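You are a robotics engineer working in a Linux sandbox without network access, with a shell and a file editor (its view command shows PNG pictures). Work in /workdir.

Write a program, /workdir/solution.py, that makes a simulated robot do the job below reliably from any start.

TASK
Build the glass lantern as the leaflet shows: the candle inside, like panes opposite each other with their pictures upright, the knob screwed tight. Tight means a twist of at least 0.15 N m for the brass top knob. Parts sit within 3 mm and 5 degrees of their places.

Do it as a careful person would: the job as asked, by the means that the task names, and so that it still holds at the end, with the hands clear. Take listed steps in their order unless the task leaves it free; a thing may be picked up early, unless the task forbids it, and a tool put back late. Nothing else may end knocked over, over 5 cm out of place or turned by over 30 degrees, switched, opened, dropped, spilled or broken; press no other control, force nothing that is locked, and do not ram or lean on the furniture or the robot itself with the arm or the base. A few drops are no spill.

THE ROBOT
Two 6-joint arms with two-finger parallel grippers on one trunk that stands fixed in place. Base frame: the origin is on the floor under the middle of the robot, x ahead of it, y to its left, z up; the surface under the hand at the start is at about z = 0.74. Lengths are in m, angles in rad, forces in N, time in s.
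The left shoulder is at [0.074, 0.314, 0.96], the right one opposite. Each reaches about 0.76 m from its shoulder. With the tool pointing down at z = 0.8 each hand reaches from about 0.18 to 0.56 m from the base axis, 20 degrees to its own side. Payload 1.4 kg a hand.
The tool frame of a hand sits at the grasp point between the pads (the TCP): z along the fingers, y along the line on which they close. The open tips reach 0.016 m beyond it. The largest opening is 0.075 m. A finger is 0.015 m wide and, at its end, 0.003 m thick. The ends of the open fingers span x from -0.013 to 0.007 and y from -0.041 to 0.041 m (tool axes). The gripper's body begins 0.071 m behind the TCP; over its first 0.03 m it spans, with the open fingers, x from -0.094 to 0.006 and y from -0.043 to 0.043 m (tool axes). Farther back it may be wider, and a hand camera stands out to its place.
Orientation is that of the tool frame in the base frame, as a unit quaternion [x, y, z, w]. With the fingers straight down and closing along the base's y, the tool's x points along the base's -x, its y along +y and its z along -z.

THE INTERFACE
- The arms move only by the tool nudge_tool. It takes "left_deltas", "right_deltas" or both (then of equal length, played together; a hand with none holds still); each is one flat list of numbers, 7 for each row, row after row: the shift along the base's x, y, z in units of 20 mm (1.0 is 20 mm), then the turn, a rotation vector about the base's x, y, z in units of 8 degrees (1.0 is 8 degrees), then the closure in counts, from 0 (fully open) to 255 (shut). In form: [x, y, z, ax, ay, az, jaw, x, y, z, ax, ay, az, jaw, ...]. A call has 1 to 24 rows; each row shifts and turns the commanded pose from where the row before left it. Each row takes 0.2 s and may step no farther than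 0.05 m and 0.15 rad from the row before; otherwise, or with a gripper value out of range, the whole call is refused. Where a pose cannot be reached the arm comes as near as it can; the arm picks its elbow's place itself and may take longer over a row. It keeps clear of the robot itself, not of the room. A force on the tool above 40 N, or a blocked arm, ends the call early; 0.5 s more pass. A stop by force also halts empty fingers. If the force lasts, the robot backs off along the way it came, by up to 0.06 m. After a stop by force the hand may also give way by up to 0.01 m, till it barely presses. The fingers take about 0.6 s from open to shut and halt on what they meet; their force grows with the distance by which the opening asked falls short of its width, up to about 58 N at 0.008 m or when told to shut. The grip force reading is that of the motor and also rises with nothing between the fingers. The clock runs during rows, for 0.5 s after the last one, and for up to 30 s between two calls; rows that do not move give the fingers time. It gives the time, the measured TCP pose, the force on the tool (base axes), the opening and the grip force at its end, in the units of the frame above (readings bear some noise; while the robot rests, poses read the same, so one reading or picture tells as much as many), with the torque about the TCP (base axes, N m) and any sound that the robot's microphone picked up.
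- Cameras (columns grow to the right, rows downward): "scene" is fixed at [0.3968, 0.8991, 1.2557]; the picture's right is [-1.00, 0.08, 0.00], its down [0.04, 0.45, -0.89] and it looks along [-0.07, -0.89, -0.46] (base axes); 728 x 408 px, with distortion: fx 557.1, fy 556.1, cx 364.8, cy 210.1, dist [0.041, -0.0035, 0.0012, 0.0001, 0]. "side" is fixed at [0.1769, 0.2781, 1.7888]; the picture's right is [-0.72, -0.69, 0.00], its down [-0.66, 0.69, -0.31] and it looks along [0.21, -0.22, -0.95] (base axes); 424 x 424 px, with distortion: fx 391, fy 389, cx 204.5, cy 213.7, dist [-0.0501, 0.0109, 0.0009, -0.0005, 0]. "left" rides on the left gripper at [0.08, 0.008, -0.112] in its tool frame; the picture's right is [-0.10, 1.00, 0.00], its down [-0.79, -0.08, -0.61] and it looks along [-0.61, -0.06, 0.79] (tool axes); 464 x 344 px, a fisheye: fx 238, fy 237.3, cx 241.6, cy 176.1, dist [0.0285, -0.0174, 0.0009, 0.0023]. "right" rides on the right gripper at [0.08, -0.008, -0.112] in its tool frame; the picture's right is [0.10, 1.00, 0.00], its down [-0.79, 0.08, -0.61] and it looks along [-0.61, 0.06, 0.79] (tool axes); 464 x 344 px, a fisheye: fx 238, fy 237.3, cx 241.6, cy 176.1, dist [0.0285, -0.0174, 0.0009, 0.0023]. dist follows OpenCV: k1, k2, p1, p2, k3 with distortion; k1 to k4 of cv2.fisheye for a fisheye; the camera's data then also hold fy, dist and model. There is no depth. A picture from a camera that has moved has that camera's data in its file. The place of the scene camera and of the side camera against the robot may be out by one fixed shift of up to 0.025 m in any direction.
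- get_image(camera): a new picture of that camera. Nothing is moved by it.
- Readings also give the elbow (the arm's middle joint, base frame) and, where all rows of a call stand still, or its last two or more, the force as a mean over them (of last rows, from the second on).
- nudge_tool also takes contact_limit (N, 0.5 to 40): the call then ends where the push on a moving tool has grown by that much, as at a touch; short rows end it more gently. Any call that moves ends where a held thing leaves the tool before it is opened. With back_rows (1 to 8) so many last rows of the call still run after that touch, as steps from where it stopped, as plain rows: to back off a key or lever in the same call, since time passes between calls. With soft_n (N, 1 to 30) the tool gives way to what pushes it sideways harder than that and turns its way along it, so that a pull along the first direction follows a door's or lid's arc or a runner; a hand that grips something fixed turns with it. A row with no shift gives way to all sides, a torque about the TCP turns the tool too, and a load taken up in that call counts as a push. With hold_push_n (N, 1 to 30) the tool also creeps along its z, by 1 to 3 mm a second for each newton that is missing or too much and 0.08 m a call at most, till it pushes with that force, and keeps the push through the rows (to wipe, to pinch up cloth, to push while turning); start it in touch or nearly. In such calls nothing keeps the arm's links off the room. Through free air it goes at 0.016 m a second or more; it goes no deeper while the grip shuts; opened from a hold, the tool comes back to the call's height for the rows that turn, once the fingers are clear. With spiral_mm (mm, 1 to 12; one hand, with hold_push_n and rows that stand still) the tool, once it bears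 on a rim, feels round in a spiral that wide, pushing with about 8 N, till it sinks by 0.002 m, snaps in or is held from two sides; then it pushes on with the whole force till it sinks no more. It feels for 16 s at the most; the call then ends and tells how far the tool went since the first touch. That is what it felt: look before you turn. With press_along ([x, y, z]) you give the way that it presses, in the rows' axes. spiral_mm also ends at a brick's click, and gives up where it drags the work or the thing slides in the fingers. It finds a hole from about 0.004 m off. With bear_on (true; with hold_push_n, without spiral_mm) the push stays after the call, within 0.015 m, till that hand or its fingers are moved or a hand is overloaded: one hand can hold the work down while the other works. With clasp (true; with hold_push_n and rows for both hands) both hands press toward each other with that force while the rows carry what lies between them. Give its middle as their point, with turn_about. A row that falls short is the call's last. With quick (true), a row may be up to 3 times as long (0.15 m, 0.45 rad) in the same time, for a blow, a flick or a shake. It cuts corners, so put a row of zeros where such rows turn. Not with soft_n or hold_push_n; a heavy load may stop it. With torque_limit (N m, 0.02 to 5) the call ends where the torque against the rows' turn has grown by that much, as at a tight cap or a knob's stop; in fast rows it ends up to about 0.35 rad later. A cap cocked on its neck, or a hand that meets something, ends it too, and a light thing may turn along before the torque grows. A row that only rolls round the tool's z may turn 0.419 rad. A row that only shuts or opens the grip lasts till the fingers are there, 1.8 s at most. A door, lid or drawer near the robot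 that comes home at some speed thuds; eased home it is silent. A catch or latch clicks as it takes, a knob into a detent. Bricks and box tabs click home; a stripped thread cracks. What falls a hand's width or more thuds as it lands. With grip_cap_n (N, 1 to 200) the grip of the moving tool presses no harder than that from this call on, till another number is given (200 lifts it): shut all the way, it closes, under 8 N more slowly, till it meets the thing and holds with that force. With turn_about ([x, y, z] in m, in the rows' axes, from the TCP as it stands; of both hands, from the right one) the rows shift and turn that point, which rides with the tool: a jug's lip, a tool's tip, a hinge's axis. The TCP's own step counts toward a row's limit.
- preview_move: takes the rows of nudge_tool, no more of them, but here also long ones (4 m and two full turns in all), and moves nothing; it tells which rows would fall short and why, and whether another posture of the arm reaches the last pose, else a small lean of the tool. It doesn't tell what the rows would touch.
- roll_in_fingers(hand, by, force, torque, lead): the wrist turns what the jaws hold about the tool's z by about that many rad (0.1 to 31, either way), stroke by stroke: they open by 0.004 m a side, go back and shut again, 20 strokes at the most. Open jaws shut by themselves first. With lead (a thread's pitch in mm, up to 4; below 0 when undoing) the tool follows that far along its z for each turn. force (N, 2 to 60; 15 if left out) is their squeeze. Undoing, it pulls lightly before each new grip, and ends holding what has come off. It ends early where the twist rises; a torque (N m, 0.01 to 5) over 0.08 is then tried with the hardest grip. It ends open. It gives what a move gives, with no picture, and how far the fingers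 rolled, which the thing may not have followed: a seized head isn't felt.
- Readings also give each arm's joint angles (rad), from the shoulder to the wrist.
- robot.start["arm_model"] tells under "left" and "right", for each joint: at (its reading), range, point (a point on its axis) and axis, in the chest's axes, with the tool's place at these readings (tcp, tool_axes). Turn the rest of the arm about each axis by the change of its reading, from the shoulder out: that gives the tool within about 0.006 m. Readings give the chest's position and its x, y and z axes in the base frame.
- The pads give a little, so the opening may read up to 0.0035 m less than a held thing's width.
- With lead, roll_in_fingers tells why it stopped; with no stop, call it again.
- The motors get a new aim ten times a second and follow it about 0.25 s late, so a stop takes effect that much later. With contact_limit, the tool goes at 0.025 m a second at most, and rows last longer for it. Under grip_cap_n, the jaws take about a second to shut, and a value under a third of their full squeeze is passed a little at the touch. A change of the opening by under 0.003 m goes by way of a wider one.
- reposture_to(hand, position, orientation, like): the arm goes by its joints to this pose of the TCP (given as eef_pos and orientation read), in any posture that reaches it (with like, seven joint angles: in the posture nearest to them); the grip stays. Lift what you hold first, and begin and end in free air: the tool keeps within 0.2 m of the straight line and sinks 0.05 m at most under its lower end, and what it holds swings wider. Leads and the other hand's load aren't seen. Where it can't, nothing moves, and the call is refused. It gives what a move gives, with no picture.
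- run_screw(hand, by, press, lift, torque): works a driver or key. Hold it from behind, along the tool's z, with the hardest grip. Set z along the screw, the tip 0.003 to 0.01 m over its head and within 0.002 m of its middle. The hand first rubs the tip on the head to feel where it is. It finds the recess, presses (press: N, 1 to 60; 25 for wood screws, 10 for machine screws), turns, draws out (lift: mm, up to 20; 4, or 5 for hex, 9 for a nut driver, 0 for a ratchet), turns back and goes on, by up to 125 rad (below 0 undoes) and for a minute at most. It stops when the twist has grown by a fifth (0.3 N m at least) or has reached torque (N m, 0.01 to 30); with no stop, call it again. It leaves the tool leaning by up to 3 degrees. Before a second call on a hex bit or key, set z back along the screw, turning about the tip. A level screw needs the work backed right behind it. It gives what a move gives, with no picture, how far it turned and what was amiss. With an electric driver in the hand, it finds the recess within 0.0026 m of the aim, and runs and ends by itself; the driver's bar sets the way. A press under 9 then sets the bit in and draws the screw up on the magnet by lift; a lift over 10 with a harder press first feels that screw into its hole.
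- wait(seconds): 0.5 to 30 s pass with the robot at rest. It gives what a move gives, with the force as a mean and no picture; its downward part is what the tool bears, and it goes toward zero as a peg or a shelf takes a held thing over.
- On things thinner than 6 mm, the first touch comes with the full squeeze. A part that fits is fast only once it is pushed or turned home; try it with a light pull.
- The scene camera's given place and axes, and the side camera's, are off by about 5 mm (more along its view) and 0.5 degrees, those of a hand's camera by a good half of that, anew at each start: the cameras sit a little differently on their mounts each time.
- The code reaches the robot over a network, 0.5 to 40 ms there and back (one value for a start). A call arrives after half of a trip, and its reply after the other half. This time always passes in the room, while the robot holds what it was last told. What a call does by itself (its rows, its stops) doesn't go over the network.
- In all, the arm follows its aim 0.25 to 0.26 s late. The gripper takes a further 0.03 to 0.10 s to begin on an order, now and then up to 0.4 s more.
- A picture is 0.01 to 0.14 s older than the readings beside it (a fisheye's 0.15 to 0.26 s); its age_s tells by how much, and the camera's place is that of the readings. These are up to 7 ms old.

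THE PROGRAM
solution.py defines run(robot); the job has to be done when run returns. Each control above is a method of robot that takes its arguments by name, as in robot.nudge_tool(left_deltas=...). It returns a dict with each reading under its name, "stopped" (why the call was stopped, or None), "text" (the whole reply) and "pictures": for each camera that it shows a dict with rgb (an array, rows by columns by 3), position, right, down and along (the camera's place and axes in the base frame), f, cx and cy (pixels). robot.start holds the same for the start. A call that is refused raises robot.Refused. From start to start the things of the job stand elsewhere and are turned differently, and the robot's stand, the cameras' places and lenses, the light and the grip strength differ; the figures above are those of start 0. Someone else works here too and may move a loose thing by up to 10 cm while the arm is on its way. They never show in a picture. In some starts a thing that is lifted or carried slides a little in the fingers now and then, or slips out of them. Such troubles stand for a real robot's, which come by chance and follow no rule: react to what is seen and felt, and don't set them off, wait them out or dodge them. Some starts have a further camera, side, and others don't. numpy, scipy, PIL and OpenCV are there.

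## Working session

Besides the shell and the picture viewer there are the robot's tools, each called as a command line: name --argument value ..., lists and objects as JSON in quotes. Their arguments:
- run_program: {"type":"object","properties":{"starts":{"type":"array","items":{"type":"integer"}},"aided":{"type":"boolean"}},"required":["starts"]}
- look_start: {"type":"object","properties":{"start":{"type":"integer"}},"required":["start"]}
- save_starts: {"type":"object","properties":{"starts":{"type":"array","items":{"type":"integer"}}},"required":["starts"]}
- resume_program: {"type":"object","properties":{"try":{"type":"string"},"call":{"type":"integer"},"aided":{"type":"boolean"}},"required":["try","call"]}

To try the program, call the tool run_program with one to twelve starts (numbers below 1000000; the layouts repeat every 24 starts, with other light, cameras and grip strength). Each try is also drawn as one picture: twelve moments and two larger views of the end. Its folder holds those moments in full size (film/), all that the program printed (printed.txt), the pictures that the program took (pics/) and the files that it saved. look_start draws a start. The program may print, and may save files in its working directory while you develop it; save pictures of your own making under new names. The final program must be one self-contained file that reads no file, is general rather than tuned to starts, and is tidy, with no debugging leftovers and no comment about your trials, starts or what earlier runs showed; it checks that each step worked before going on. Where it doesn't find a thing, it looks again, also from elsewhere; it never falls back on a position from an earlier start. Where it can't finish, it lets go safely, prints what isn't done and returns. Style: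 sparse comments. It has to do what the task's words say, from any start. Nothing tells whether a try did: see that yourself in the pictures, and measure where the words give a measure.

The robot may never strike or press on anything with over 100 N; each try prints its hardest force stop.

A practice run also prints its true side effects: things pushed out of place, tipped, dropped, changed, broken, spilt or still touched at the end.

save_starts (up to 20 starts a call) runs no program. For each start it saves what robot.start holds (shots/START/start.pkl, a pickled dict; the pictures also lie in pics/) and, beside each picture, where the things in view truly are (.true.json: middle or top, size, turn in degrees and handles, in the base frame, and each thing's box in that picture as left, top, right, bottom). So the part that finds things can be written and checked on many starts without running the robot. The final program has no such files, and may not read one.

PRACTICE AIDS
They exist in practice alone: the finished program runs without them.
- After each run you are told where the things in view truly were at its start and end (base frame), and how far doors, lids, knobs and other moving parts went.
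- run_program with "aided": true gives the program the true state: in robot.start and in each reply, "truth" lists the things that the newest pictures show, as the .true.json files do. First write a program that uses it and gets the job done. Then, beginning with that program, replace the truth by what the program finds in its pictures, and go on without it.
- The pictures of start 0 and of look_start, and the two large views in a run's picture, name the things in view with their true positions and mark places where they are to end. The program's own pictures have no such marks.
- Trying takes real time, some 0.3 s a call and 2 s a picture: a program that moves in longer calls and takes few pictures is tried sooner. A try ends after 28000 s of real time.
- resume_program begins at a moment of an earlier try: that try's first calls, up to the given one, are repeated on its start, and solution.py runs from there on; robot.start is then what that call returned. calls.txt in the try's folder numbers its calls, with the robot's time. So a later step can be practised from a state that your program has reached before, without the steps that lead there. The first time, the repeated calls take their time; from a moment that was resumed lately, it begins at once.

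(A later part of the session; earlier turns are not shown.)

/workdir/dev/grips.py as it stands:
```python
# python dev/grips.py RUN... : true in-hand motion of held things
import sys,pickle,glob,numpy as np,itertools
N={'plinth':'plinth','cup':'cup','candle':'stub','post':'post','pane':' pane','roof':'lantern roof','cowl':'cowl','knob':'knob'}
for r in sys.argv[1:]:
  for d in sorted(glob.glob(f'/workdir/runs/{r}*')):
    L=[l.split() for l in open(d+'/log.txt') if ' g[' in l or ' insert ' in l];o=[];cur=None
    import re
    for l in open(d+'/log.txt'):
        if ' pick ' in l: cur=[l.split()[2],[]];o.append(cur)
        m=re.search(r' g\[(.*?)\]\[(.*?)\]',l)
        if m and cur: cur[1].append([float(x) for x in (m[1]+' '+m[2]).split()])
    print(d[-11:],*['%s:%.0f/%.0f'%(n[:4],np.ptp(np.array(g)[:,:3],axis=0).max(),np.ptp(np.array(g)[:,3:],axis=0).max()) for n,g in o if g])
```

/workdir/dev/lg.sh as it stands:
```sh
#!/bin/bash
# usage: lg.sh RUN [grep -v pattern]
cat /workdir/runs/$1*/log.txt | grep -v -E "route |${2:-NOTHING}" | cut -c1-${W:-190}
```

View /workdir/v/a.png

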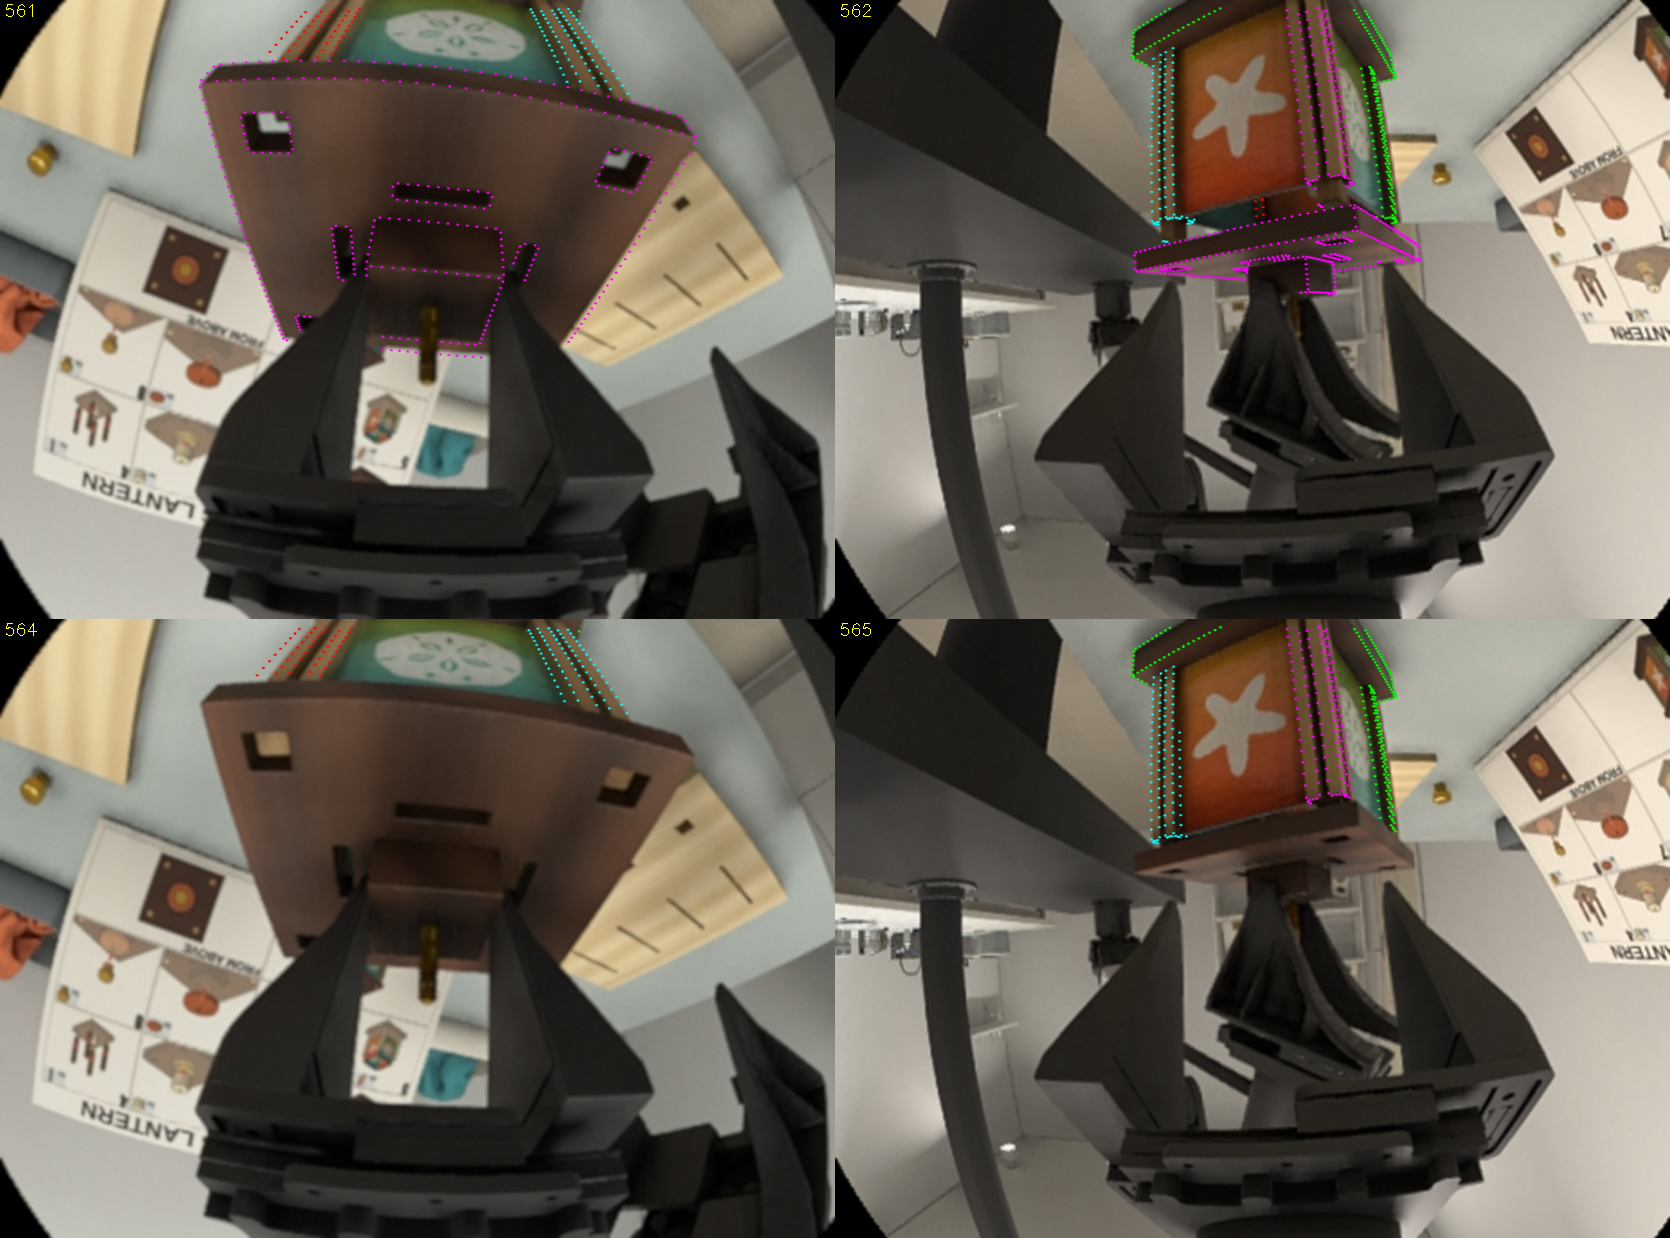

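```bash
cd /workdir; W=200 dev/lg.sh 036_start58 | sed -n '/STEP 7 done; resume at call 279/,$p' | head -120
```

```text
281 STEP 7 done; resume at call 279 clock 438 cpu 3
281  pick pane left cost 0.79 pitch -10 lean 0
286   resight pane True m0.90 f0.66 n107 err[1.5 3.6 -1.7] t4/4 0.1s
292  insert pane
298   work 77 85 88 69 44 | 45 87 76 76 58 off[-12.8 1.8 143.0][-0.0 9.0 1.4] rel[2.7 -0.4 15.2] t9 m70 n209 g[-22.9 -0.1 98.6][-0.1 -19.0 -0.1]
308   work 74 29 91 65 40 | 76 20 82 74 61 off[21.0 5.8 150.0][2.2 -3.5 -0.1] rel[4.4 -0.6 16.9] t4 m74 n189 g[-23.6 -0.3 95.1][-0.1 -19.3 -0.2]
318   work 77 45 87 66 38 | 49 48 80 51 68 off[-19.2 -2.7 143.1][0.4 10.9 4.2] rel[5.4 -1.2 24.4] t10 m63 n194 g[-25.0 -0.0 86.7][-0.3 -30.3 -0.1]
328 TROUBLE Trying again: the post has moved.
338   resight post True m0.54 f0.89 n513 err[1.1 -2.9 -2.4] t0/0 0.1s
343   resight post True m0.78 f0.86 n290 err[0.2 -1.0 -2.1] t0/0 0.1s
349   work 75 83 65 60 | 83 79 39 37 err[1.3 -1.8 -1.0] t1/0
349   misfit post m0.87 n284 [-0.5 -0.2 -1.4][0.2 0.2 -0.5] true [-1.5 0.9 0.1] t0
349 STEP 7 done; resume at call 348 clock 572 cpu 3
349  insert pane
357   work 85 38 84 69 32 | 85 69 89 66 65 off[-37.4 6.2 124.5][-0.6 7.6 -0.3] rel[3.5 0.2 28.0] t8 m68 n175 g[-24.3 -0.2 83.5][-0.1 -29.2 -0.1]
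363   work 75 26 89 62 34 | 82 70 90 75 79 off[2.2 1.7 133.4][-0.4 0.2 -0.1] rel[1.0 0.6 27.6] t0 m70 n184 g[-23.9 -0.4 83.8][-0.1 -29.1 -0.1]
369   work 83 20 88 60 69 | 80 75 90 79 62 off[1.1 -1.5 136.3][0.3 -0.1 -1.5] rel[1.4 -0.1 26.3] t0 m72 n178 g[-24.0 -0.3 84.0][-0.2 -29.2 -0.3]
372   work 79 20 89 59 84 | 81 76 91 80 60 off[1.4 -1.2 135.8][0.1 -0.1 -0.9] rel[1.2 0.3 27.9] t0 m70 n181 g[-24.3 -0.3 83.7][-0.2 -29.1 -0.2]
375   work 80 20 88 61 65 | 83 76 91 80 64 off[0.8 -0.3 134.5][0.2 -0.1 0.2] rel[1.0 -0.4 26.6] t0 m73 n185 g[-24.6 -0.2 84.7][-0.2 -29.2 -0.1]
376     slide [-4.9 -2.4 123.8][0.0 0.2 3.6] aim z 124.0 F [-0.3  0.2 -0.1]
378   work 81 24 88 64 47 | 80 77 92 79 64 off[-0.5 1.0 124.4][0.1 0.4 0.5] rel[2.1 0.6 26.5] t0 m68 n183 g[-24.6 -0.2 84.7][-0.2 -29.2 -0.1]
379     slide [-4.4 -1.2 113.8][0.1 0.0 3.2] aim z 113.0 F [0.2 0.5 0. ]
381   work 81 24 88 61 45 | 81 77 91 79 61 off[-1.5 2.5 113.7][-0.0 0.0 -0.6] rel[1.6 0.1 26.9] t0 m63 n164 g[-24.6 -0.2 84.7][-0.2 -29.2 -0.1]
382     slide [-0.1 4.7 62.1][0.5 0.2 0.2] aim z 61.0 F [ 0.  -0.5  0.2]
384   work 80 30 82 73 27 | 84 79 90 83 53 off[-0.1 8.0 35.7][0.3 0.4 -3.8] rel[-1.4 0.2 -0.4] t1 m79 n139 g[-22.1 -0.7 112.1][0.2 -29.2 -0.1]
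385     slide [-0.4 4.7 26.7][0.9 0.0 -0.1] aim z 26.0 F [1.  1.1 0.3]
387   work 82 29 83 75 27 | 81 79 91 87 31 off[1.4 9.1 26.2][0.9 -0.0 -3.7] rel[-1.5 0.2 0.2] t1 m73 n94 g[-22.1 -0.7 112.1][0.2 -29.2 -0.1]
388     slide [-4.6 9.6 -0.6][1.8 0.6 0.5] aim z -5.0 F [-0.1  2.8  4.2]
390   work 84 55 85 79 - | 82 75 91 76 73 off[-2.8 12.4 -0.9][1.6 0.2 -2.0] rel[-0.8 0.6 -0.7] t2 m57 n34 g[-22.1 -0.7 112.1][0.2 -29.2 -0.1]
390  inserted [-4.1 9.5 -0.9][1.6 0.2 0.4] F [-0.1  2.8  4.2]
394   work 81 26 90 68 33 | 85 81 91 68 71 err[1.3 0.0 1.0] t1/0
394   misfit pane m0.97 n26 [0.0 0.0 -0.2][-0.6 0.4 -0.0] true [1.3 5.2 -0.4] t6
394 STEP 8 done; resume at call 392 clock 625 cpu 7
400   work 77 28 69 70 62 | 84 61 86 90 79 err[1.1 -1.3 0.4] t0/0
400   leaning None 1.3s true [6, 0, 0, 0]
400  pick pane left cost 0.84 pitch -10 lean 0
402   resight pane True m0.90 f0.63 n106 err[0.1 2.3 -0.3] t5/6 0.1s
410  insert pane
415   work 84 47 93 77 77 | 59 47 67 76 89 off[0.8 0.3 146.7][0.6 0.2 -0.8] rel[-0.5 0.4 1.7] t1 m79 n192 g[-15.6 0.0 98.7][0.0 -10.0 0.9]
419   work 82 50 89 84 83 | 69 50 66 71 90 off[0.1 -0.3 134.7][0.1 0.1 0.1] rel[-0.6 0.7 1.7] t0 m80 n192 g[-16.0 0.0 98.9][0.0 -9.9 0.8]
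420     slide [-4.2 0.3 132.9][-0.9 -0.6 0.2] aim z 124.0 F [-0.3 -0.3  3.2]
422   work 83 72 91 82 86 | 64 58 68 72 89 off[1.3 -1.3 133.2][-1.1 -0.5 0.2] rel[-0.6 0.2 1.2] t1 m80 n192 g[-16.0 0.0 98.9][0.0 -9.9 0.8]
423     slide [-5.4 0.3 139.2][-0.2 0.1 -0.0] aim z 139.0 F [ 0.6 -0.3 -1.5]
425   work 81 59 92 81 84 | 60 63 67 75 90 off[0.7 -0.2 138.5][-0.2 0.0 0.1] rel[-0.2 -0.8 1.6] t0 m79 n192 g[-16.1 -0.0 99.1][0.1 -9.9 0.8]
429   work 81 58 90 82 86 | 61 62 65 75 90 off[0.1 0.7 135.4][0.3 0.2 0.3] rel[-0.6 0.0 1.4] t1 m80 n192 g[-16.1 -0.0 99.0][0.1 -10.0 0.7]
430     slide [-5.3 -0.2 133.2][-0.5 -0.4 -0.3] aim z 124.0 F [0.3 0.4 4.3]
432   work 81 76 86 79 86 | 69 65 67 74 89 off[0.4 -0.8 133.2][-0.5 -0.4 -0.3] rel[-0.4 0.2 1.1] t1 m79 n192 g[-16.1 -0.0 99.0][0.1 -10.0 0.7]
433     slide [-5.4 -0.4 140.3][-0.1 -0.1 -0.2] aim z 139.0 F [-0.9  0.7 -0.2]
435   work 83 79 87 79 84 | 53 65 66 71 88 off[-0.4 -1.1 140.4][-0.1 -0.0 -0.4] rel[-0.4 0.5 1.3] t1 m80 n192 g[-16.3 0.0 98.7][0.0 -10.1 0.7]
438   work 82 64 92 82 85 | 57 65 66 73 87 off[-0.9 -0.5 136.3][-0.1 -0.1 -0.0] rel[-0.1 0.5 1.3] t1 m79 n192 g[-16.3 0.1 99.0][0.0 -10.1 0.8]
439     slide [-6.3 -3.0 133.0][-1.1 -0.1 0.0] aim z 124.0 F [ 1.5 -0.8  7.5]
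441   work 80 74 78 78 86 | 70 66 65 77 90 off[-1.1 -2.1 132.5][-1.4 -0.1 -2.0] rel[-0.4 0.3 0.8] t1 m76 n192 g[-16.3 0.1 99.0][0.0 -10.1 0.8]
442     slide [-8.6 1.3 138.8][-0.5 0.3 -0.3] aim z 139.0 F [-0.8  0.8 -1.7]
444   work 85 71 82 78 84 | 55 67 68 75 88 off[-2.8 -0.8 139.3][-0.2 0.2 -0.3] rel[-0.8 -0.2 1.3] t0 m80 n192 g[-16.1 0.0 98.9][0.1 -10.0 0.8]
447   work 82 51 87 80 84 | 55 63 67 74 89 off[1.1 -0.1 135.4][0.3 0.0 -0.3] rel[-0.3 0.5 1.4] t1 m79 n192 g[-15.9 -0.0 99.0][0.1 -10.0 0.8]
448     slide [-3.6 -1.5 133.0][-1.0 -0.2 0.1] aim z 124.0 F [-0.3  0.3  5.3]
450   work 81 67 80 81 86 | 69 65 66 74 90 off[1.4 -1.1 132.9][-1.1 -0.1 -1.0] rel[-1.3 0.7 2.0] t1 m77 n192 g[-15.9 -0.0 99.0][0.1 -10.0 0.8]
451     slide [-4.9 1.9 139.4][-0.0 0.1 0.1] aim z 139.0 F [-0.4  0.  -1. ]
453   work 83 63 88 78 85 | 63 67 65 71 89 off[1.7 1.6 139.3][0.2 0.0 0.2] rel[-0.8 0.9 1.1] t1 m80 n192 g[-16.2 -0.0 99.1][0.1 -9.9 0.7]
456   work 82 57 90 84 84 | 59 65 67 69 89 off[-0.9 0.0 136.2][0.0 0.2 0.2] rel[-0.1 1.4 1.0] t0 m81 n192 g[-16.4 0.0 99.3][0.1 -10.1 0.7]
459   work 83 67 85 79 82 | 58 68 65 69 87 off[-2.2 -0.8 137.0][-0.2 0.1 0.1] rel[-0.7 0.4 0.8] t1 m83 n192 g[-16.2 -0.0 99.3][0.1 -10.1 0.7]
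460     slide [-7.3 -1.8 132.5][-1.0 -0.2 0.0] aim z 124.0 F [ 0.6 -0.7  5.3]
462   work 83 71 81 82 83 | 72 64 64 70 88 off[-2.2 -2.0 132.4][-1.3 -0.3 -0.8] rel[-1.2 -0.1 0.4] t1 m79 n192 g[-16.2 -0.0 99.3][0.1 -10.1 0.7]
463     slide [-7.6 0.8 136.9][-0.3 -0.0 -0.1] aim z 139.0 F [ 0.3 -0.5 -1.3]
465   work 82 55 91 80 82 | 62 68 65 76 88 off[-2.0 0.7 136.9][-0.1 -0.0 0.1] rel[-1.3 0.4 0.8] t1 m81 n192 g[-16.0 -0.2 99.3][0.1 -10.0 0.5]
468   work 82 78 88 83 85 | 62 65 66 76 86 off[1.3 -0.6 135.1][0.1 -0.2 -0.1] rel[-0.9 0.5 1.0] t1 m79 n192 g[-16.0 -0.1 99.4][-0.0 -10.0 0.4]
469     slide [-4.1 -2.2 132.3][-0.8 -0.1 -0.0] aim z 124.0 F [1.3 0.3 5.2]
471   work 82 69 88 81 85 | 67 65 66 71 88 off[1.7 -1.5 132.3][-0.8 -0.1 -0.6] rel[-1.6 0.6 1.2] t1 m78 n192 g[-16.0 -0.1 99.4][-0.0 -10.0 0.4]
472     slide [-5.6 2.1 138.1][0.2 0.5 -0.1] aim z 139.0 F [-0.6  0.6 -1.7]
472  inserted [-5.6 2.1 138.1][0.2 0.5 -0.1] F [-0.6  0.6 -1.7]
472 TROUBLE Trying again: the pane would not go in.
478   work 87 74 88 67 85 | 87 85 87 85 68 err[2.2 -0.5 -0.1] t1/0
478   leaning None 1.4s true [6, 0, 0, 0]
478  insert pane
484   work 82 65 90 81 85 | 44 68 67 75 88 off[-1.0 2.5 144.3][0.0 0.4 0.6] rel[-0.3 1.4 1.1] t0 m80 n194 g[-16.3 -0.2 99.8][-0.0 -9.9 0.2]
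487   work 82 67 91 84 85 | 45 68 67 75 88 off[0.2 0.1 135.4][0.2 -0.1 -0.0] rel[-0.9 0.4 0.3] t1 m77 n196 g[-16.0 -0.2 99.9][-0.1 -9.9 0.2]
488     slide [-5.3 -1.6 131.7][-0.9 -0.4 0.0] aim z 124.0 F [0.3 0.9 4.6]
490   work 79 74 81 81 86 | 56 70 66 75 87 off[0.0 -1.1 131.7][-1.2 -0.4 -1.4] rel[-0.6 0.4 -0.1] t1 m77 n187 g[-16.0 -0.2 99.9][-0.1 -9.9 0.2]
491     slide [-6.2 0.3 139.1][-0.5 -0.2 -0.1] aim z 139.0 F [-1.8  0.8 -1.6]
493   work 83 75 92 81 85 | 51 71 65 75 88 off[-0.5 -0.3 139.6][-0.2 -0.1 -0.3] rel[-0.2 0.7 0.5] t1 m82 n192 g[-16.2 -0.2 99.6][-0.0 -9.9 0.3]
497   work 82 49 90 82 85 | 50 68 67 75 88 off[-0.8 0.3 135.1][0.1 0.2 0.0] rel[-0.3 1.4 0.9] t1 m81 n192 g[-16.2 -0.2 99.5][0.1 -10.0 0.2]
498     slide [-4.8 1.9 131.8][-0.4 -0.5 0.2] aim z 124.0 F [ 0.5 -0.6  5.2]
500   work 81 74 87 82 83 | 56 68 65 74 89 off[0.2 0.5 132.4][-0.6 -0.5 -0.0] rel[-0.6 0.6 0.4] t1 m77 n192 g[-16.2 -0.2 99.5][0.1 -10.0 0.2]
501     slide [-4.9 0.4 138.6][-0.2 -0.3 0.2] aim z 139.0 F [-0.5 -0.1 -1.4]
503   work 81 54 90 80 83 | 54 69 68 76 90 off[0.2 0.5 138.0][-0.0 -0.2 -0.0] rel[-0.6 0.7 0.8] t1 m80 n192 g[-16.4 -0.2 99.7][0.0 -10.0 0.4]
506   work 81 61 91 83 85 | 50 67 67 70 90 off[0.3 0.0 136.5][0.0 -0.2 -0.1] rel[-0.8 0.7 0.3] t1 m79 n192 g[-16.3 -0.1 99.7][0.0 -10.0 0.4]
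509   work 82 65 90 80 84 | 52 67 69 78 90 off[-1.2 -0.1 136.0][-0.0 -0.0 -0.1] rel[-0.7 1.0 0.8] t1 m79 n192 g[-16.5 -0.1 99.4][0.1 -10.1 0.4]
510     slide [-8.4 -2.8 132.5][-1.2 -0.0 0.1] aim z 124.0 F [ 1.1 -0.2  4.9]
512   work 82 79 71 83 85 | 58 68 66 78 88 off[-2.5 -2.6 132.4][-1.7 0.1 -2.6] rel[0.6 -0.3 0.6] t1 m79 n192 g[-16.5 -0.1 99.4][0.1 -10.1 0.4]
513     slide [-9.1 -2.1 138.3][-0.3 0.5 -0.1] aim z 139.0 F [ 2.9 -1.2  0.5]
515   work 85 66 89 84 86 | 52 70 68 76 88 off[-5.0 -1.3 138.3][0.1 0.6 -0.4] rel[-1.2 0.8 1.1] t0 m81 n192 g[-16.4 -0.2 100.0][0.0 -10.1 0.4]
519   work 84 56 90 81 86 | 53 66 68 71 89 off[1.3 0.0 136.1][0.0 0.0 -0.3] rel[-1.0 0.3 0.9] t1 m80 n192 g[-16.5 -0.0 99.7][0.0 -10.3 0.7]
520     slide [-3.7 -2.1 132.4][-1.2 -0.4 0.1] aim z 124.0 F [ 0.9 -0.5  4.2]
522   work 81 75 82 84 85 | 66 68 66 73 89 off[2.1 -1.9 132.4][-1.4 -0.4 -1.2] rel[0.4 0.1 0.4] t2 m75 n192 g[-16.5 -0.0 99.7][0.0 -10.3 0.7]
523     slide [-3.4 0.5 139.7][-0.6 -0.2 0.1] aim z 139.0 F [-0.3  0.8 -1.2]
525   work 82 72 92 80 82 | 64 67 67 73 89 off[1.5 -0.1 139.4][-0.3 -0.3 0.1] rel[0.0 0.9 0.2] t1 m78 n192 g[-16.4 -0.1 100.0][-0.0 -10.1 0.4]
529   work 84 53 91 83 85 | 58 68 66 73 87 off[-2.7 0.4 136.3][0.0 -0.0 0.3] rel[-0.2 2.0 1.9] t1 m81 n192 g[-15.9 -0.2 99.4][0.1 -10.0 0.2]
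530     slide [-8.3 -2.9 132.8][-1.2 -0.2 -0.2] aim z 124.0 F [0.2 0.4 6.2]
532   work 82 80 70 81 85 | 61 67 66 70 90 off[-3.4 -2.4 132.5][-1.8 -0.1 -2.4] rel[-0.4 0.3 0.6] t2 m82 n192 g[-15.9 -0.2 99.4][0.1 -10.0 0.2]
533     slide [-8.4 -1.0 139.0][-0.8 0.0 -0.1] aim z 139.0 F [-0.6  0.  -1.7]
535   work 86 76 89 82 85 | 52 68 67 76 88 off[-2.9 -1.2 137.9][-0.1 0.1 -0.4] rel[-0.9 1.3 0.6] t1 m81 n193 g[-16.3 -0.2 99.9][-0.0 -10.0 0.2]
544   work 82 81 94 82 84 | 68 66 68 75 86 off[2.1 -0.6 136.4][-0.1 -0.2 -0.3] rel[-0.7 1.4 0.1] t1 m77 n192 g[-15.9 -0.1 99.8][-0.0 -9.9 0.4]
545     slide [-3.2 -2.2 132.1][-1.0 -0.4 0.1] aim z 124.0 F [-0.7  1.1  6. ]
547   work 81 74 82 81 83 | 68 66 65 75 89 off[1.7 -1.4 132.1][-1.4 -0.3 -1.5] rel[-1.0 0.6 0.2] t1 m73 n192 g[-15.9 -0.1 99.8][-0.0 -9.9 0.4]
548     slide [-4.0 1.1 136.7][-0.1 0.4 0.3] aim z 139.0 F [-0.4  0.3 -1.6]
548  inserted [-4.0 1.1 136.7][-0.1 0.4 0.3] F [-0.4  0.3 -1.6]
548 TROUBLE Trying again: the pane would not go in.
554   work 89 64 82 62 90 | 84 85 85 85 68 err[2.0 -0.4 -0.4] t1/0
554   leaning None 1.2s true [6, 0, 0, 0]
554  insert pane
560   work 82 67 86 84 84 | 59 68 67 68 91 off[-5.8 1.7 138.0][0.3 3.1 0.1] rel[-0.6 0.8 1.6] t3 m81 n194 g[-16.5 0.0 104.4][0.1 -12.8 0.5]
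563   work 84 60 86 83 84 | 51 68 66 67 90 off[-0.4 -0.0 136.9][-0.1 0.2 -0.0] rel[-0.9 0.5 1.8] t0 m79 n194 g[-16.7 0.1 104.2][0.2 -12.8 0.6]
564     slide [-5.9 -2.4 132.7][-1.0 -0.3 0.1] aim z 124.0 F [ 0.4 -0.2  6.7]
566   work 81 68 80 82 85 | 47 69 67 72 89 off[0.3 -1.6 132.8][-1.4 -0.3 -1.2] rel[-1.0 -0.2 0.9] t1 m76 n194 g[-16.7 0.1 104.2][0.2 -12.8 0.6]
567     slide [-5.5 0.2 137.6][-0.3 -0.1 0.2] aim z 139.0 F [-0.8  0.7 -1.3]
569   work 84 54 83 82 84 | 48 69 67 71 90 off[-0.4 0.1 137.5][0.0 0.1 -0.1] rel[-0.3 0.0 1.3] t1 m79 n194 g[-16.9 0.1 104.2][0.2 -13.0 0.6]
571   work 85 53 84 82 83 | 47 71 66 73 90 off[-0.4 -0.0 137.6][-0.1 0.0 -0.1] rel[-0.3 -0.0 1.4] t1 m79 n193 g[-16.9 0.1 104.1][0.2 -13.0 0.6]
572     slide [-6.0 -0.8 133.0][-0.7 -0.4 0.0] aim z 124.0 F [0.3 0.3 5.9]
574   work 84 69 84 84 82 | 52 68 64 73 89 off[0.1 -0.9 133.2][-0.9 -0.4 -0.5] rel[-1.0 -0.2 1.1] t1 m77 n193 g[-16.9 0.1 104.1][0.2 -13.0 0.6]
575     slide [-7.1 1.8 136.0][0.4 0.4 0.2] aim z 139.0 F [-0.4  0.5 -0.7]
```

```bash
cd /workdir; OMP_NUM_THREADS=1 python dev/tr.py 036_start58 a 3 1.35 0 297 298 298r 317 318 318r 374 375 375r 2>&1 | tail -3; python dev/grips.py 036_start58 | head -20
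```

```text
036_start58 plin:0/0 cup:0/0 cand:0/0 post:0/0 post:0/0 post:0/0 post:0/0 pane:29/11 pane:6/3
```

View /workdir/v/a.png

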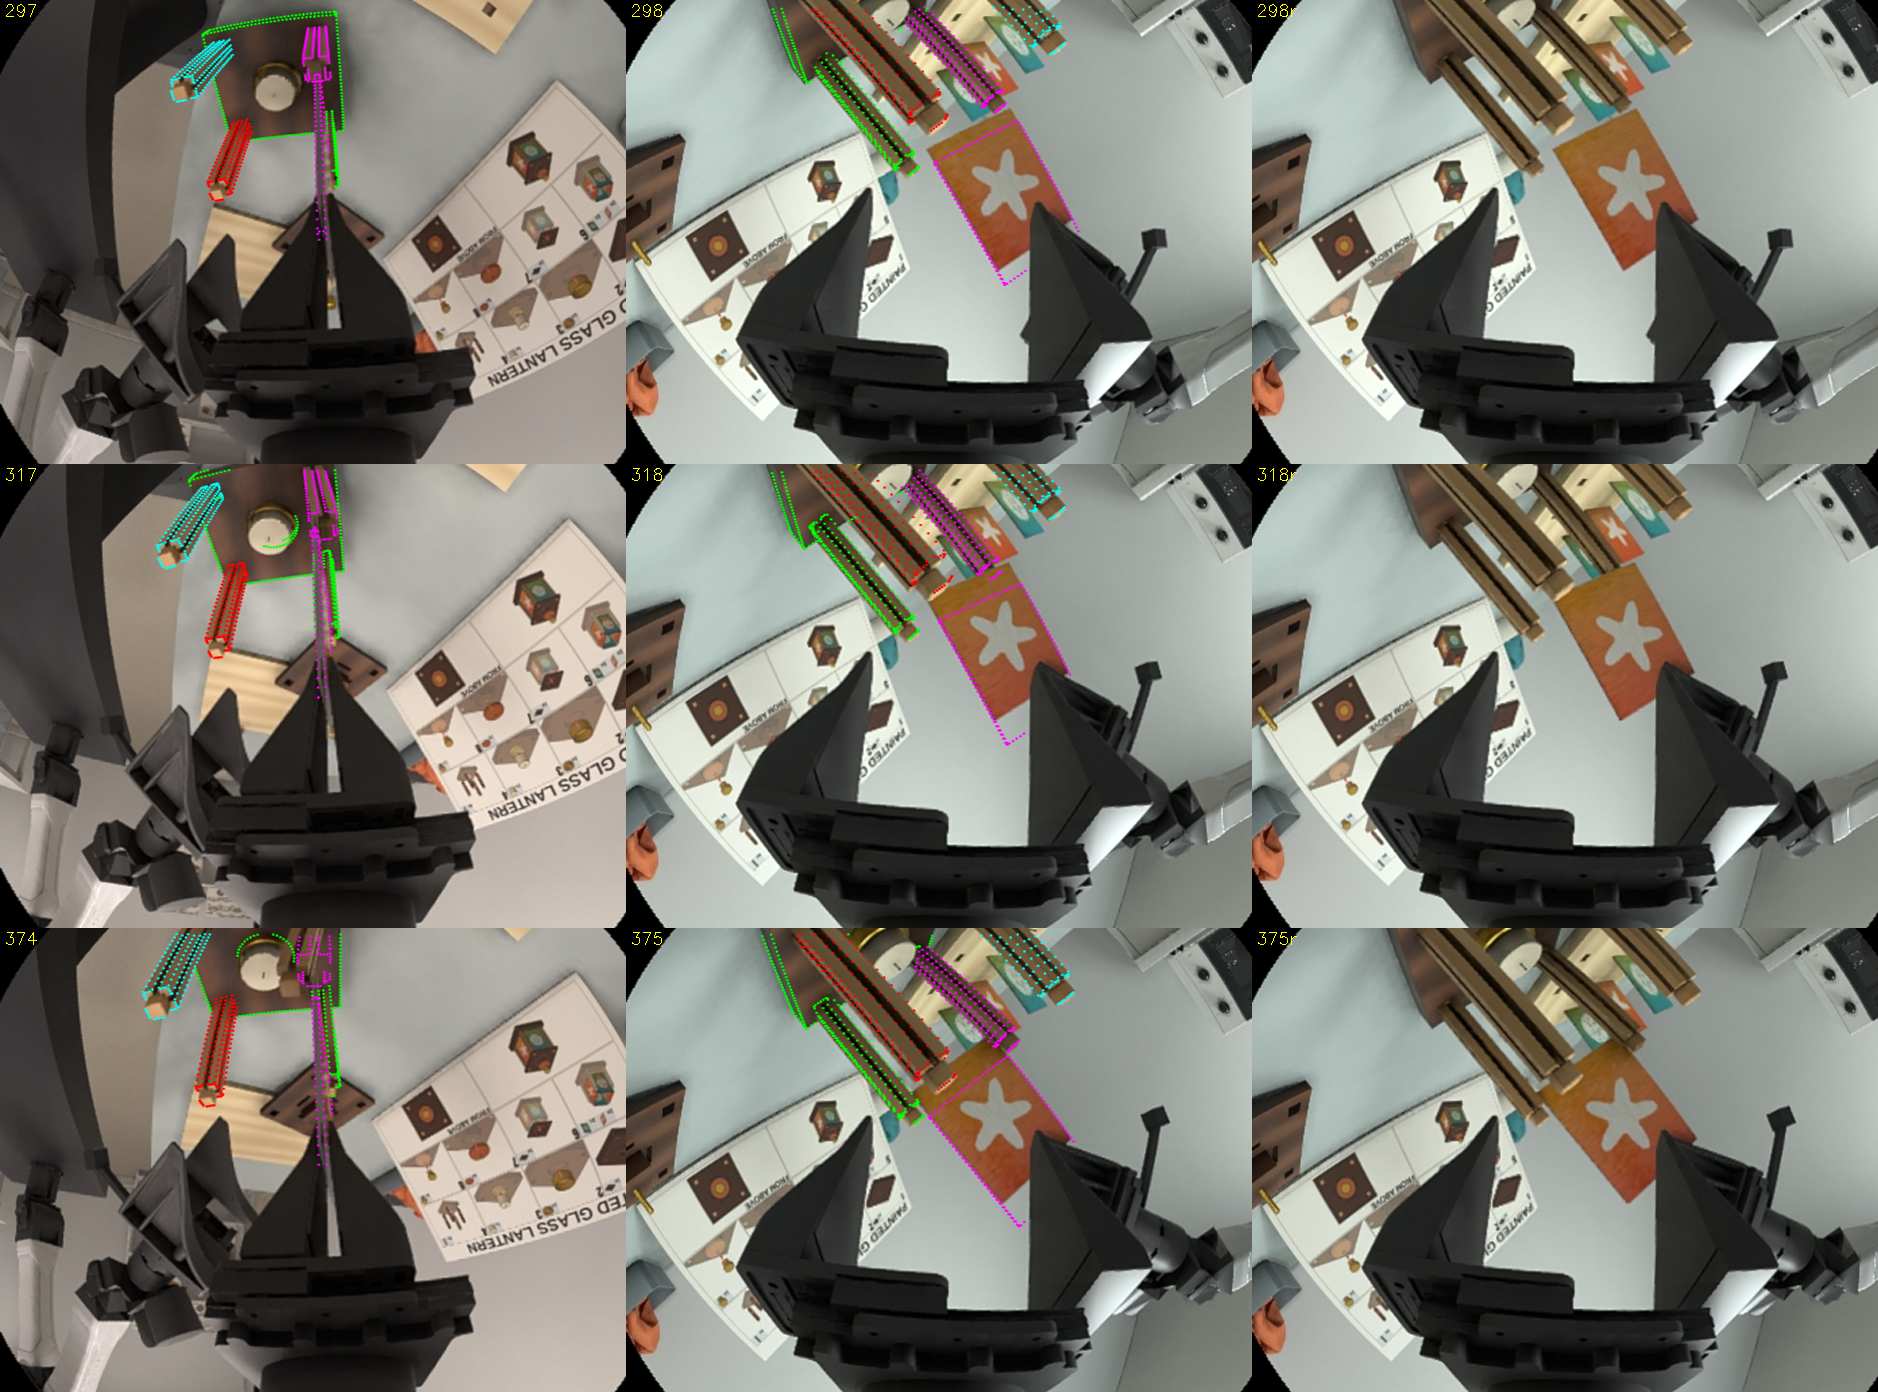

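```bash
cd /workdir; cat dev/grips.py; for r in runs/02[4-9]* runs/03*; do python dev/grips.py $(basename $r) 2>/dev/null | sed -E 's/ [a-z]+:[01]\/[01]\b//g'; done
```

```text
# python dev/grips.py RUN... : true in-hand motion of held things
import sys,pickle,glob,numpy as np,itertools
N={'plinth':'plinth','cup':'cup','candle':'stub','post':'post','pane':' pane','roof':'lantern roof','cowl':'cowl','knob':'knob'}
for r in sys.argv[1:]:
  for d in sorted(glob.glob(f'/workdir/runs/{r}*')):
    L=[l.split() for l in open(d+'/log.txt') if ' g[' in l or ' insert ' in l];o=[];cur=None
    import re
    for l in open(d+'/log.txt'):
        if ' pick ' in l: cur=[l.split()[2],[]];o.append(cur)
        m=re.search(r' g\[(.*?)\]\[(.*?)\]',l)
        if m and cur: cur[1].append([float(x) for x in (m[1]+' '+m[2]).split()])
    print(d[-11:],*['%s:%.0f/%.0f'%(n[:4],np.ptp(np.array(g)[:,:3],axis=0).max(),np.ptp(np.array(g)[:,3:],axis=0).max()) for n,g in o if g])
025_start38 pane:3/1 pane:121/33
026_start38
027_start38 roof:2/1
028_start38 knob:3/11
029_start38
030_start48
030_start49 post:16/14
030_start50 post:2/0
030_start51
031_start52 post:3/0 pane:2/0 pane:2/0 roof:14/4 roof:6/1
031_start53
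031_start54 post:2/0 cowl:6/2
031_start55 post:3/0 pane:5/0 pane:10/2
032_start49 cand:4/0 post:2/0
032_start51
032_start52
032_start53
032_start54
032_start55 cup:3/2
033_start51
034_start52
035_start52 pane:2/0
036_start56
036_start57 pane:3/0 pane:2/0 cowl:5/2
036_start58 pane:29/11 pane:6/3
036_start59 cowl:7/4
036_start60
036_start61
036_start62 pane:2/0
036_start63
```

```bash
cd /workdir; W=220 dev/lg.sh 036_start61 "turn " | sed -n '/STEP 13 done/,$p' | head -70
```

```text
561 STEP 13 done; resume at call 560 clock 861 cpu 2
561  pick knob right cost 0.49 pitch -0 lean 0
563   resight knob True m0.85 f0.88 n44 err[0.9 -1.3 -0.5] t0/0 0.1s
565   resight knob True m0.91 f0.91 n45 err[1.3 -1.3 -0.6] t0/0 0.1s
574   held knob m76 n29 g[-2.1 -0.2 25.8][-0.0 0.3 -0.0] op26.7 err[1.4 -1.3 -0.5] t0/0
576   held knob m77 n29 g[-2.1 -0.2 25.8][-0.0 0.3 -0.0] op26.7 err[-0.2 -0.4 -0.2] t0/0
581   resight knob True m0.83 f0.90 n44 err[0.2 -0.7 -0.4] t0/0 0.1s
581   set down at [326.5 -130.0 740.0]
581  pick knob left cost 1.27 pitch -0 lean 0
585   resight knob True m0.84 f0.89 n43 err[1.6 -0.0 -0.4] t0/0 0.1s
587   resight knob True m0.86 f0.89 n45 err[1.5 -0.1 -0.4] t0/0 0.1s
601   held knob m78 n29 g[-3.1 0.3 29.4][0.0 0.0 -0.0] op26.6 err[-0.1 -0.0 0.1] t0/1
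601  insert knob
606   work 98 66 - - - - 70 off[-1.3 -1.0 18.9][0.4 -0.2 -0.8] rel[2.3 0.6 -0.3] t0 m55 n29 g[-3.1 0.3 29.4][0.0 0.0 -0.0]
609   work 97 64 - - - - 61 off[0.9 -0.2 8.9][0.2 -0.1 0.2] rel[3.0 0.9 -0.4] t0 m45 n29 g[-3.1 0.3 29.4][0.0 0.0 -0.0]
610     slide [0.1 2.8 0.4][-0.6 0.3 0.0] aim z -5.0 F [ 1.1 -1.   2.6]
612     slide [-0.6 1.0 0.2][0.0 0.0 0.1] aim z 2.4 F [-0.2 -1.  -1.4]
613     slide [0.5 1.5 0.2][0.2 -0.0 0.2] aim z 3.9 F [-0.4  0.7 -2.7]
614     slide [-1.0 2.2 0.1][0.2 -0.0 -0.0] aim z 5.5 F [-0.6  0.1 -2.4]
615     slide [-1.1 2.1 0.3][0.3 -0.1 -0.0] aim z 7.0 F [-1.6  0.  -2.5]
616     slide [-0.2 2.2 1.7][0.5 -0.1 0.1] aim z 8.5 F [-1.1 -0.1 -2.4]
618     slide [-1.0 2.2 -0.1][-0.4 0.2 0.1] aim z -5.0 F [ 1.7 -1.2  1.4]
618   caught True
618  inserted [-1.0 2.2 -0.1][-0.4 0.2 0.1] F [ 1.7 -1.2  1.4]
623   work 98 62 - - - - 68 err[0.4 -1.4 0.0] t0/0
623   misfit knob m0.46 n46 [-0.4 0.1 0.8][0.4 0.2 0.0] true [-1.0 -1.2 0.3] t0
630   work 98 61 - - - - 65 err[0.0 -2.3 0.2] t0/0
630   misfit knob m0.45 n45 [-0.7 0.1 0.5][0.1 0.4 0.0] true [-0.9 -1.2 -0.6] t0
638   work 98 62 - - - - 68 err[0.1 -1.4 0.2] t0/0
638   misfit knob m0.49 n46 [-0.6 0.1 -0.4][0.3 0.2 0.0] true [-0.0 -1.0 -1.0] t0
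643   work 98 62 - - - - 66 err[0.5 -2.2 1.0] t1/0
643   misfit knob m0.42 n46 [-0.1 0.2 -0.6][0.0 0.3 -0.0] true [-0.6 -1.7 -0.7] t0
648   work 97 62 - - - - 72 err[1.3 -2.7 1.2] t1/0
648   misfit knob m0.48 n45 [-0.4 0.1 0.2][0.0 0.1 -0.0] true [0.9 -1.6 -1.1] t0
653   work 98 63 - - - - 67 err[0.0 -4.0 1.0] t0/0
653   misfit knob m0.51 n45 [-0.3 0.0 -0.0][0.2 0.1 -0.0] true [0.5 -1.7 -1.3] t0
660   work 97 61 - - - - 67 err[0.8 -3.1 1.0] t0/0
660   misfit knob m0.42 n46 [-0.4 0.1 -0.2][0.4 0.2 0.0] true [0.6 -1.4 -1.2] t0
665   work 98 61 - - - - 64 err[-0.1 -2.4 0.5] t0/0
665   misfit knob m0.45 n46 [-0.4 0.1 -0.2][0.0 0.2 0.0] true [0.1 -1.0 -1.0] t0
671   work 97 61 - - - - 70 err[0.4 -2.4 1.0] t0/0
671   misfit knob m0.43 n46 [-0.1 0.2 -0.2][0.4 0.1 -0.0] true [0.2 -1.4 -0.8] t0
679   work 97 62 - - - - 68 err[-0.3 -2.8 0.6] t0/0
679   misfit knob m0.50 n46 [-0.3 0.3 -0.2][0.3 -0.0 0.0] true [-0.1 -1.3 -0.6] t0
684   work 98 62 - - - - 65 err[-0.2 -2.7 0.8] t0/0
684   misfit knob m0.45 n45 [0.1 0.1 -0.5][-0.2 0.2 0.0] true [-0.0 -1.1 -0.4] t0
689   work 97 63 - - - - 68 err[0.7 -2.7 0.6] t0/0
689   misfit knob m0.43 n46 [-0.3 0.2 0.4][0.4 0.3 0.0] true [0.2 -1.3 0.1] t0
695   work 98 62 - - - - 63 err[0.3 -3.7 0.5] t0/0
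695   misfit knob m0.38 n46 [-0.3 0.2 -0.2][0.2 0.1 0.0] true [0.5 -1.4 -0.3] t0
697 TROUBLE Trying again: the knob does not show between the fingers.
706   resight knob True m0.60 f0.86 n129 err[-0.7 -0.7 1.1] t0/0 0.6s
711   resight knob True m0.53 f0.97 n81 err[-0.8 0.4 1.3] t0/0 0.5s
717   work 91 66 - - - - 65 | 94 61 - - - - 70 err[0.3 -0.4 -0.3] t0/0
717   misfit knob m0.55 n82 [-0.4 0.4 -2.2][-0.5 0.0 0.0] true [-0.3 0.4 -0.7] t0
719   work 98 61 - - - - 62 err[-0.3 -2.2 -0.2] t0/0
726   work 98 61 - - - - 68 err[1.2 -2.8 0.9] t0/0
726   misfit knob m0.40 n44 [-0.4 0.2 -0.4][0.2 0.1 -0.0] true [0.6 -1.5 -0.7] t0
728 TROUBLE Trying again: the knob does not show between the fingers.
736   resight knob True m0.53 f0.91 n128 err[-0.7 -0.2 1.6] t0/0 0.6s
741   resight knob True m0.59 f0.96 n81 err[-0.6 -0.5 1.3] t0/0 0.4s
745   work - 66 - - - - 55 | - 62 - - - - 64 err[1.1 -0.6 0.6] t0/0
745   misfit knob m0.65 n82 [-0.1 0.3 -1.2][-0.4 -0.8 -0.0] true [0.5 -0.9 -0.7] t0
748   work 97 63 - - - - 68 err[0.7 -1.0 0.0] t0/0
755   work 98 61 - - - - 68 err[-0.1 -2.2 0.2] t0/0
755   misfit knob m0.42 n46 [-0.3 -0.0 -0.5][-0.1 0.4 0.0] true [0.2 -1.2 -0.7] t0
766   work 97 61 - - - - 73 err[-0.2 -2.2 0.1] t0/0
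766   misfit knob m0.40 n46 [-0.6 0.0 0.0][0.1 0.3 -0.0] true [0.0 -1.2 -1.3] t0
771   work 97 62 - - - - 70 err[0.5 -2.6 1.2] t0/0
771   misfit knob m0.45 n45 [-0.4 0.2 -0.0][0.0 0.4 0.0] true [0.4 -1.2 -1.3] t0
```

```bash
cd /workdir; OMP_NUM_THREADS=1 python dev/tr.py 036_start61 a 3 6 560 695 695r 609 609r 726 726r 2>&1 | tail -3; dev/lg.sh 036_start61 | grep turn | head -40 | awk '{printf "%s:%s,%s,%s  ",$1,$3,$4,$6}'; sed -n '/^def knob_shape/,/^$/p;/KNOB/p' src/b_shape.py
```

```text
619:True,9,0.04  625:True,9,0.04  634:True,9,0.05  640:True,9,0.04  645:True,9,0.03  650:True,9,0.00  656:True,9,0.05  662:True,9,0.03  667:True,9,0.07  674:True,9,0.03  681:True,9,0.04  686:True,9,0.00  691:True,9,0.00  762:True,9,0.05  768:True,9,0.05  773:True,9,0.06  780:True,9,0.05  KNOB = round_shape('brass', ([(0.0098, 0), (0.0098, 0.0145)], [0]), ([(0.014, 0.0145), (0.014, 0.024), (0.011, 0.0275)], [0]))
```

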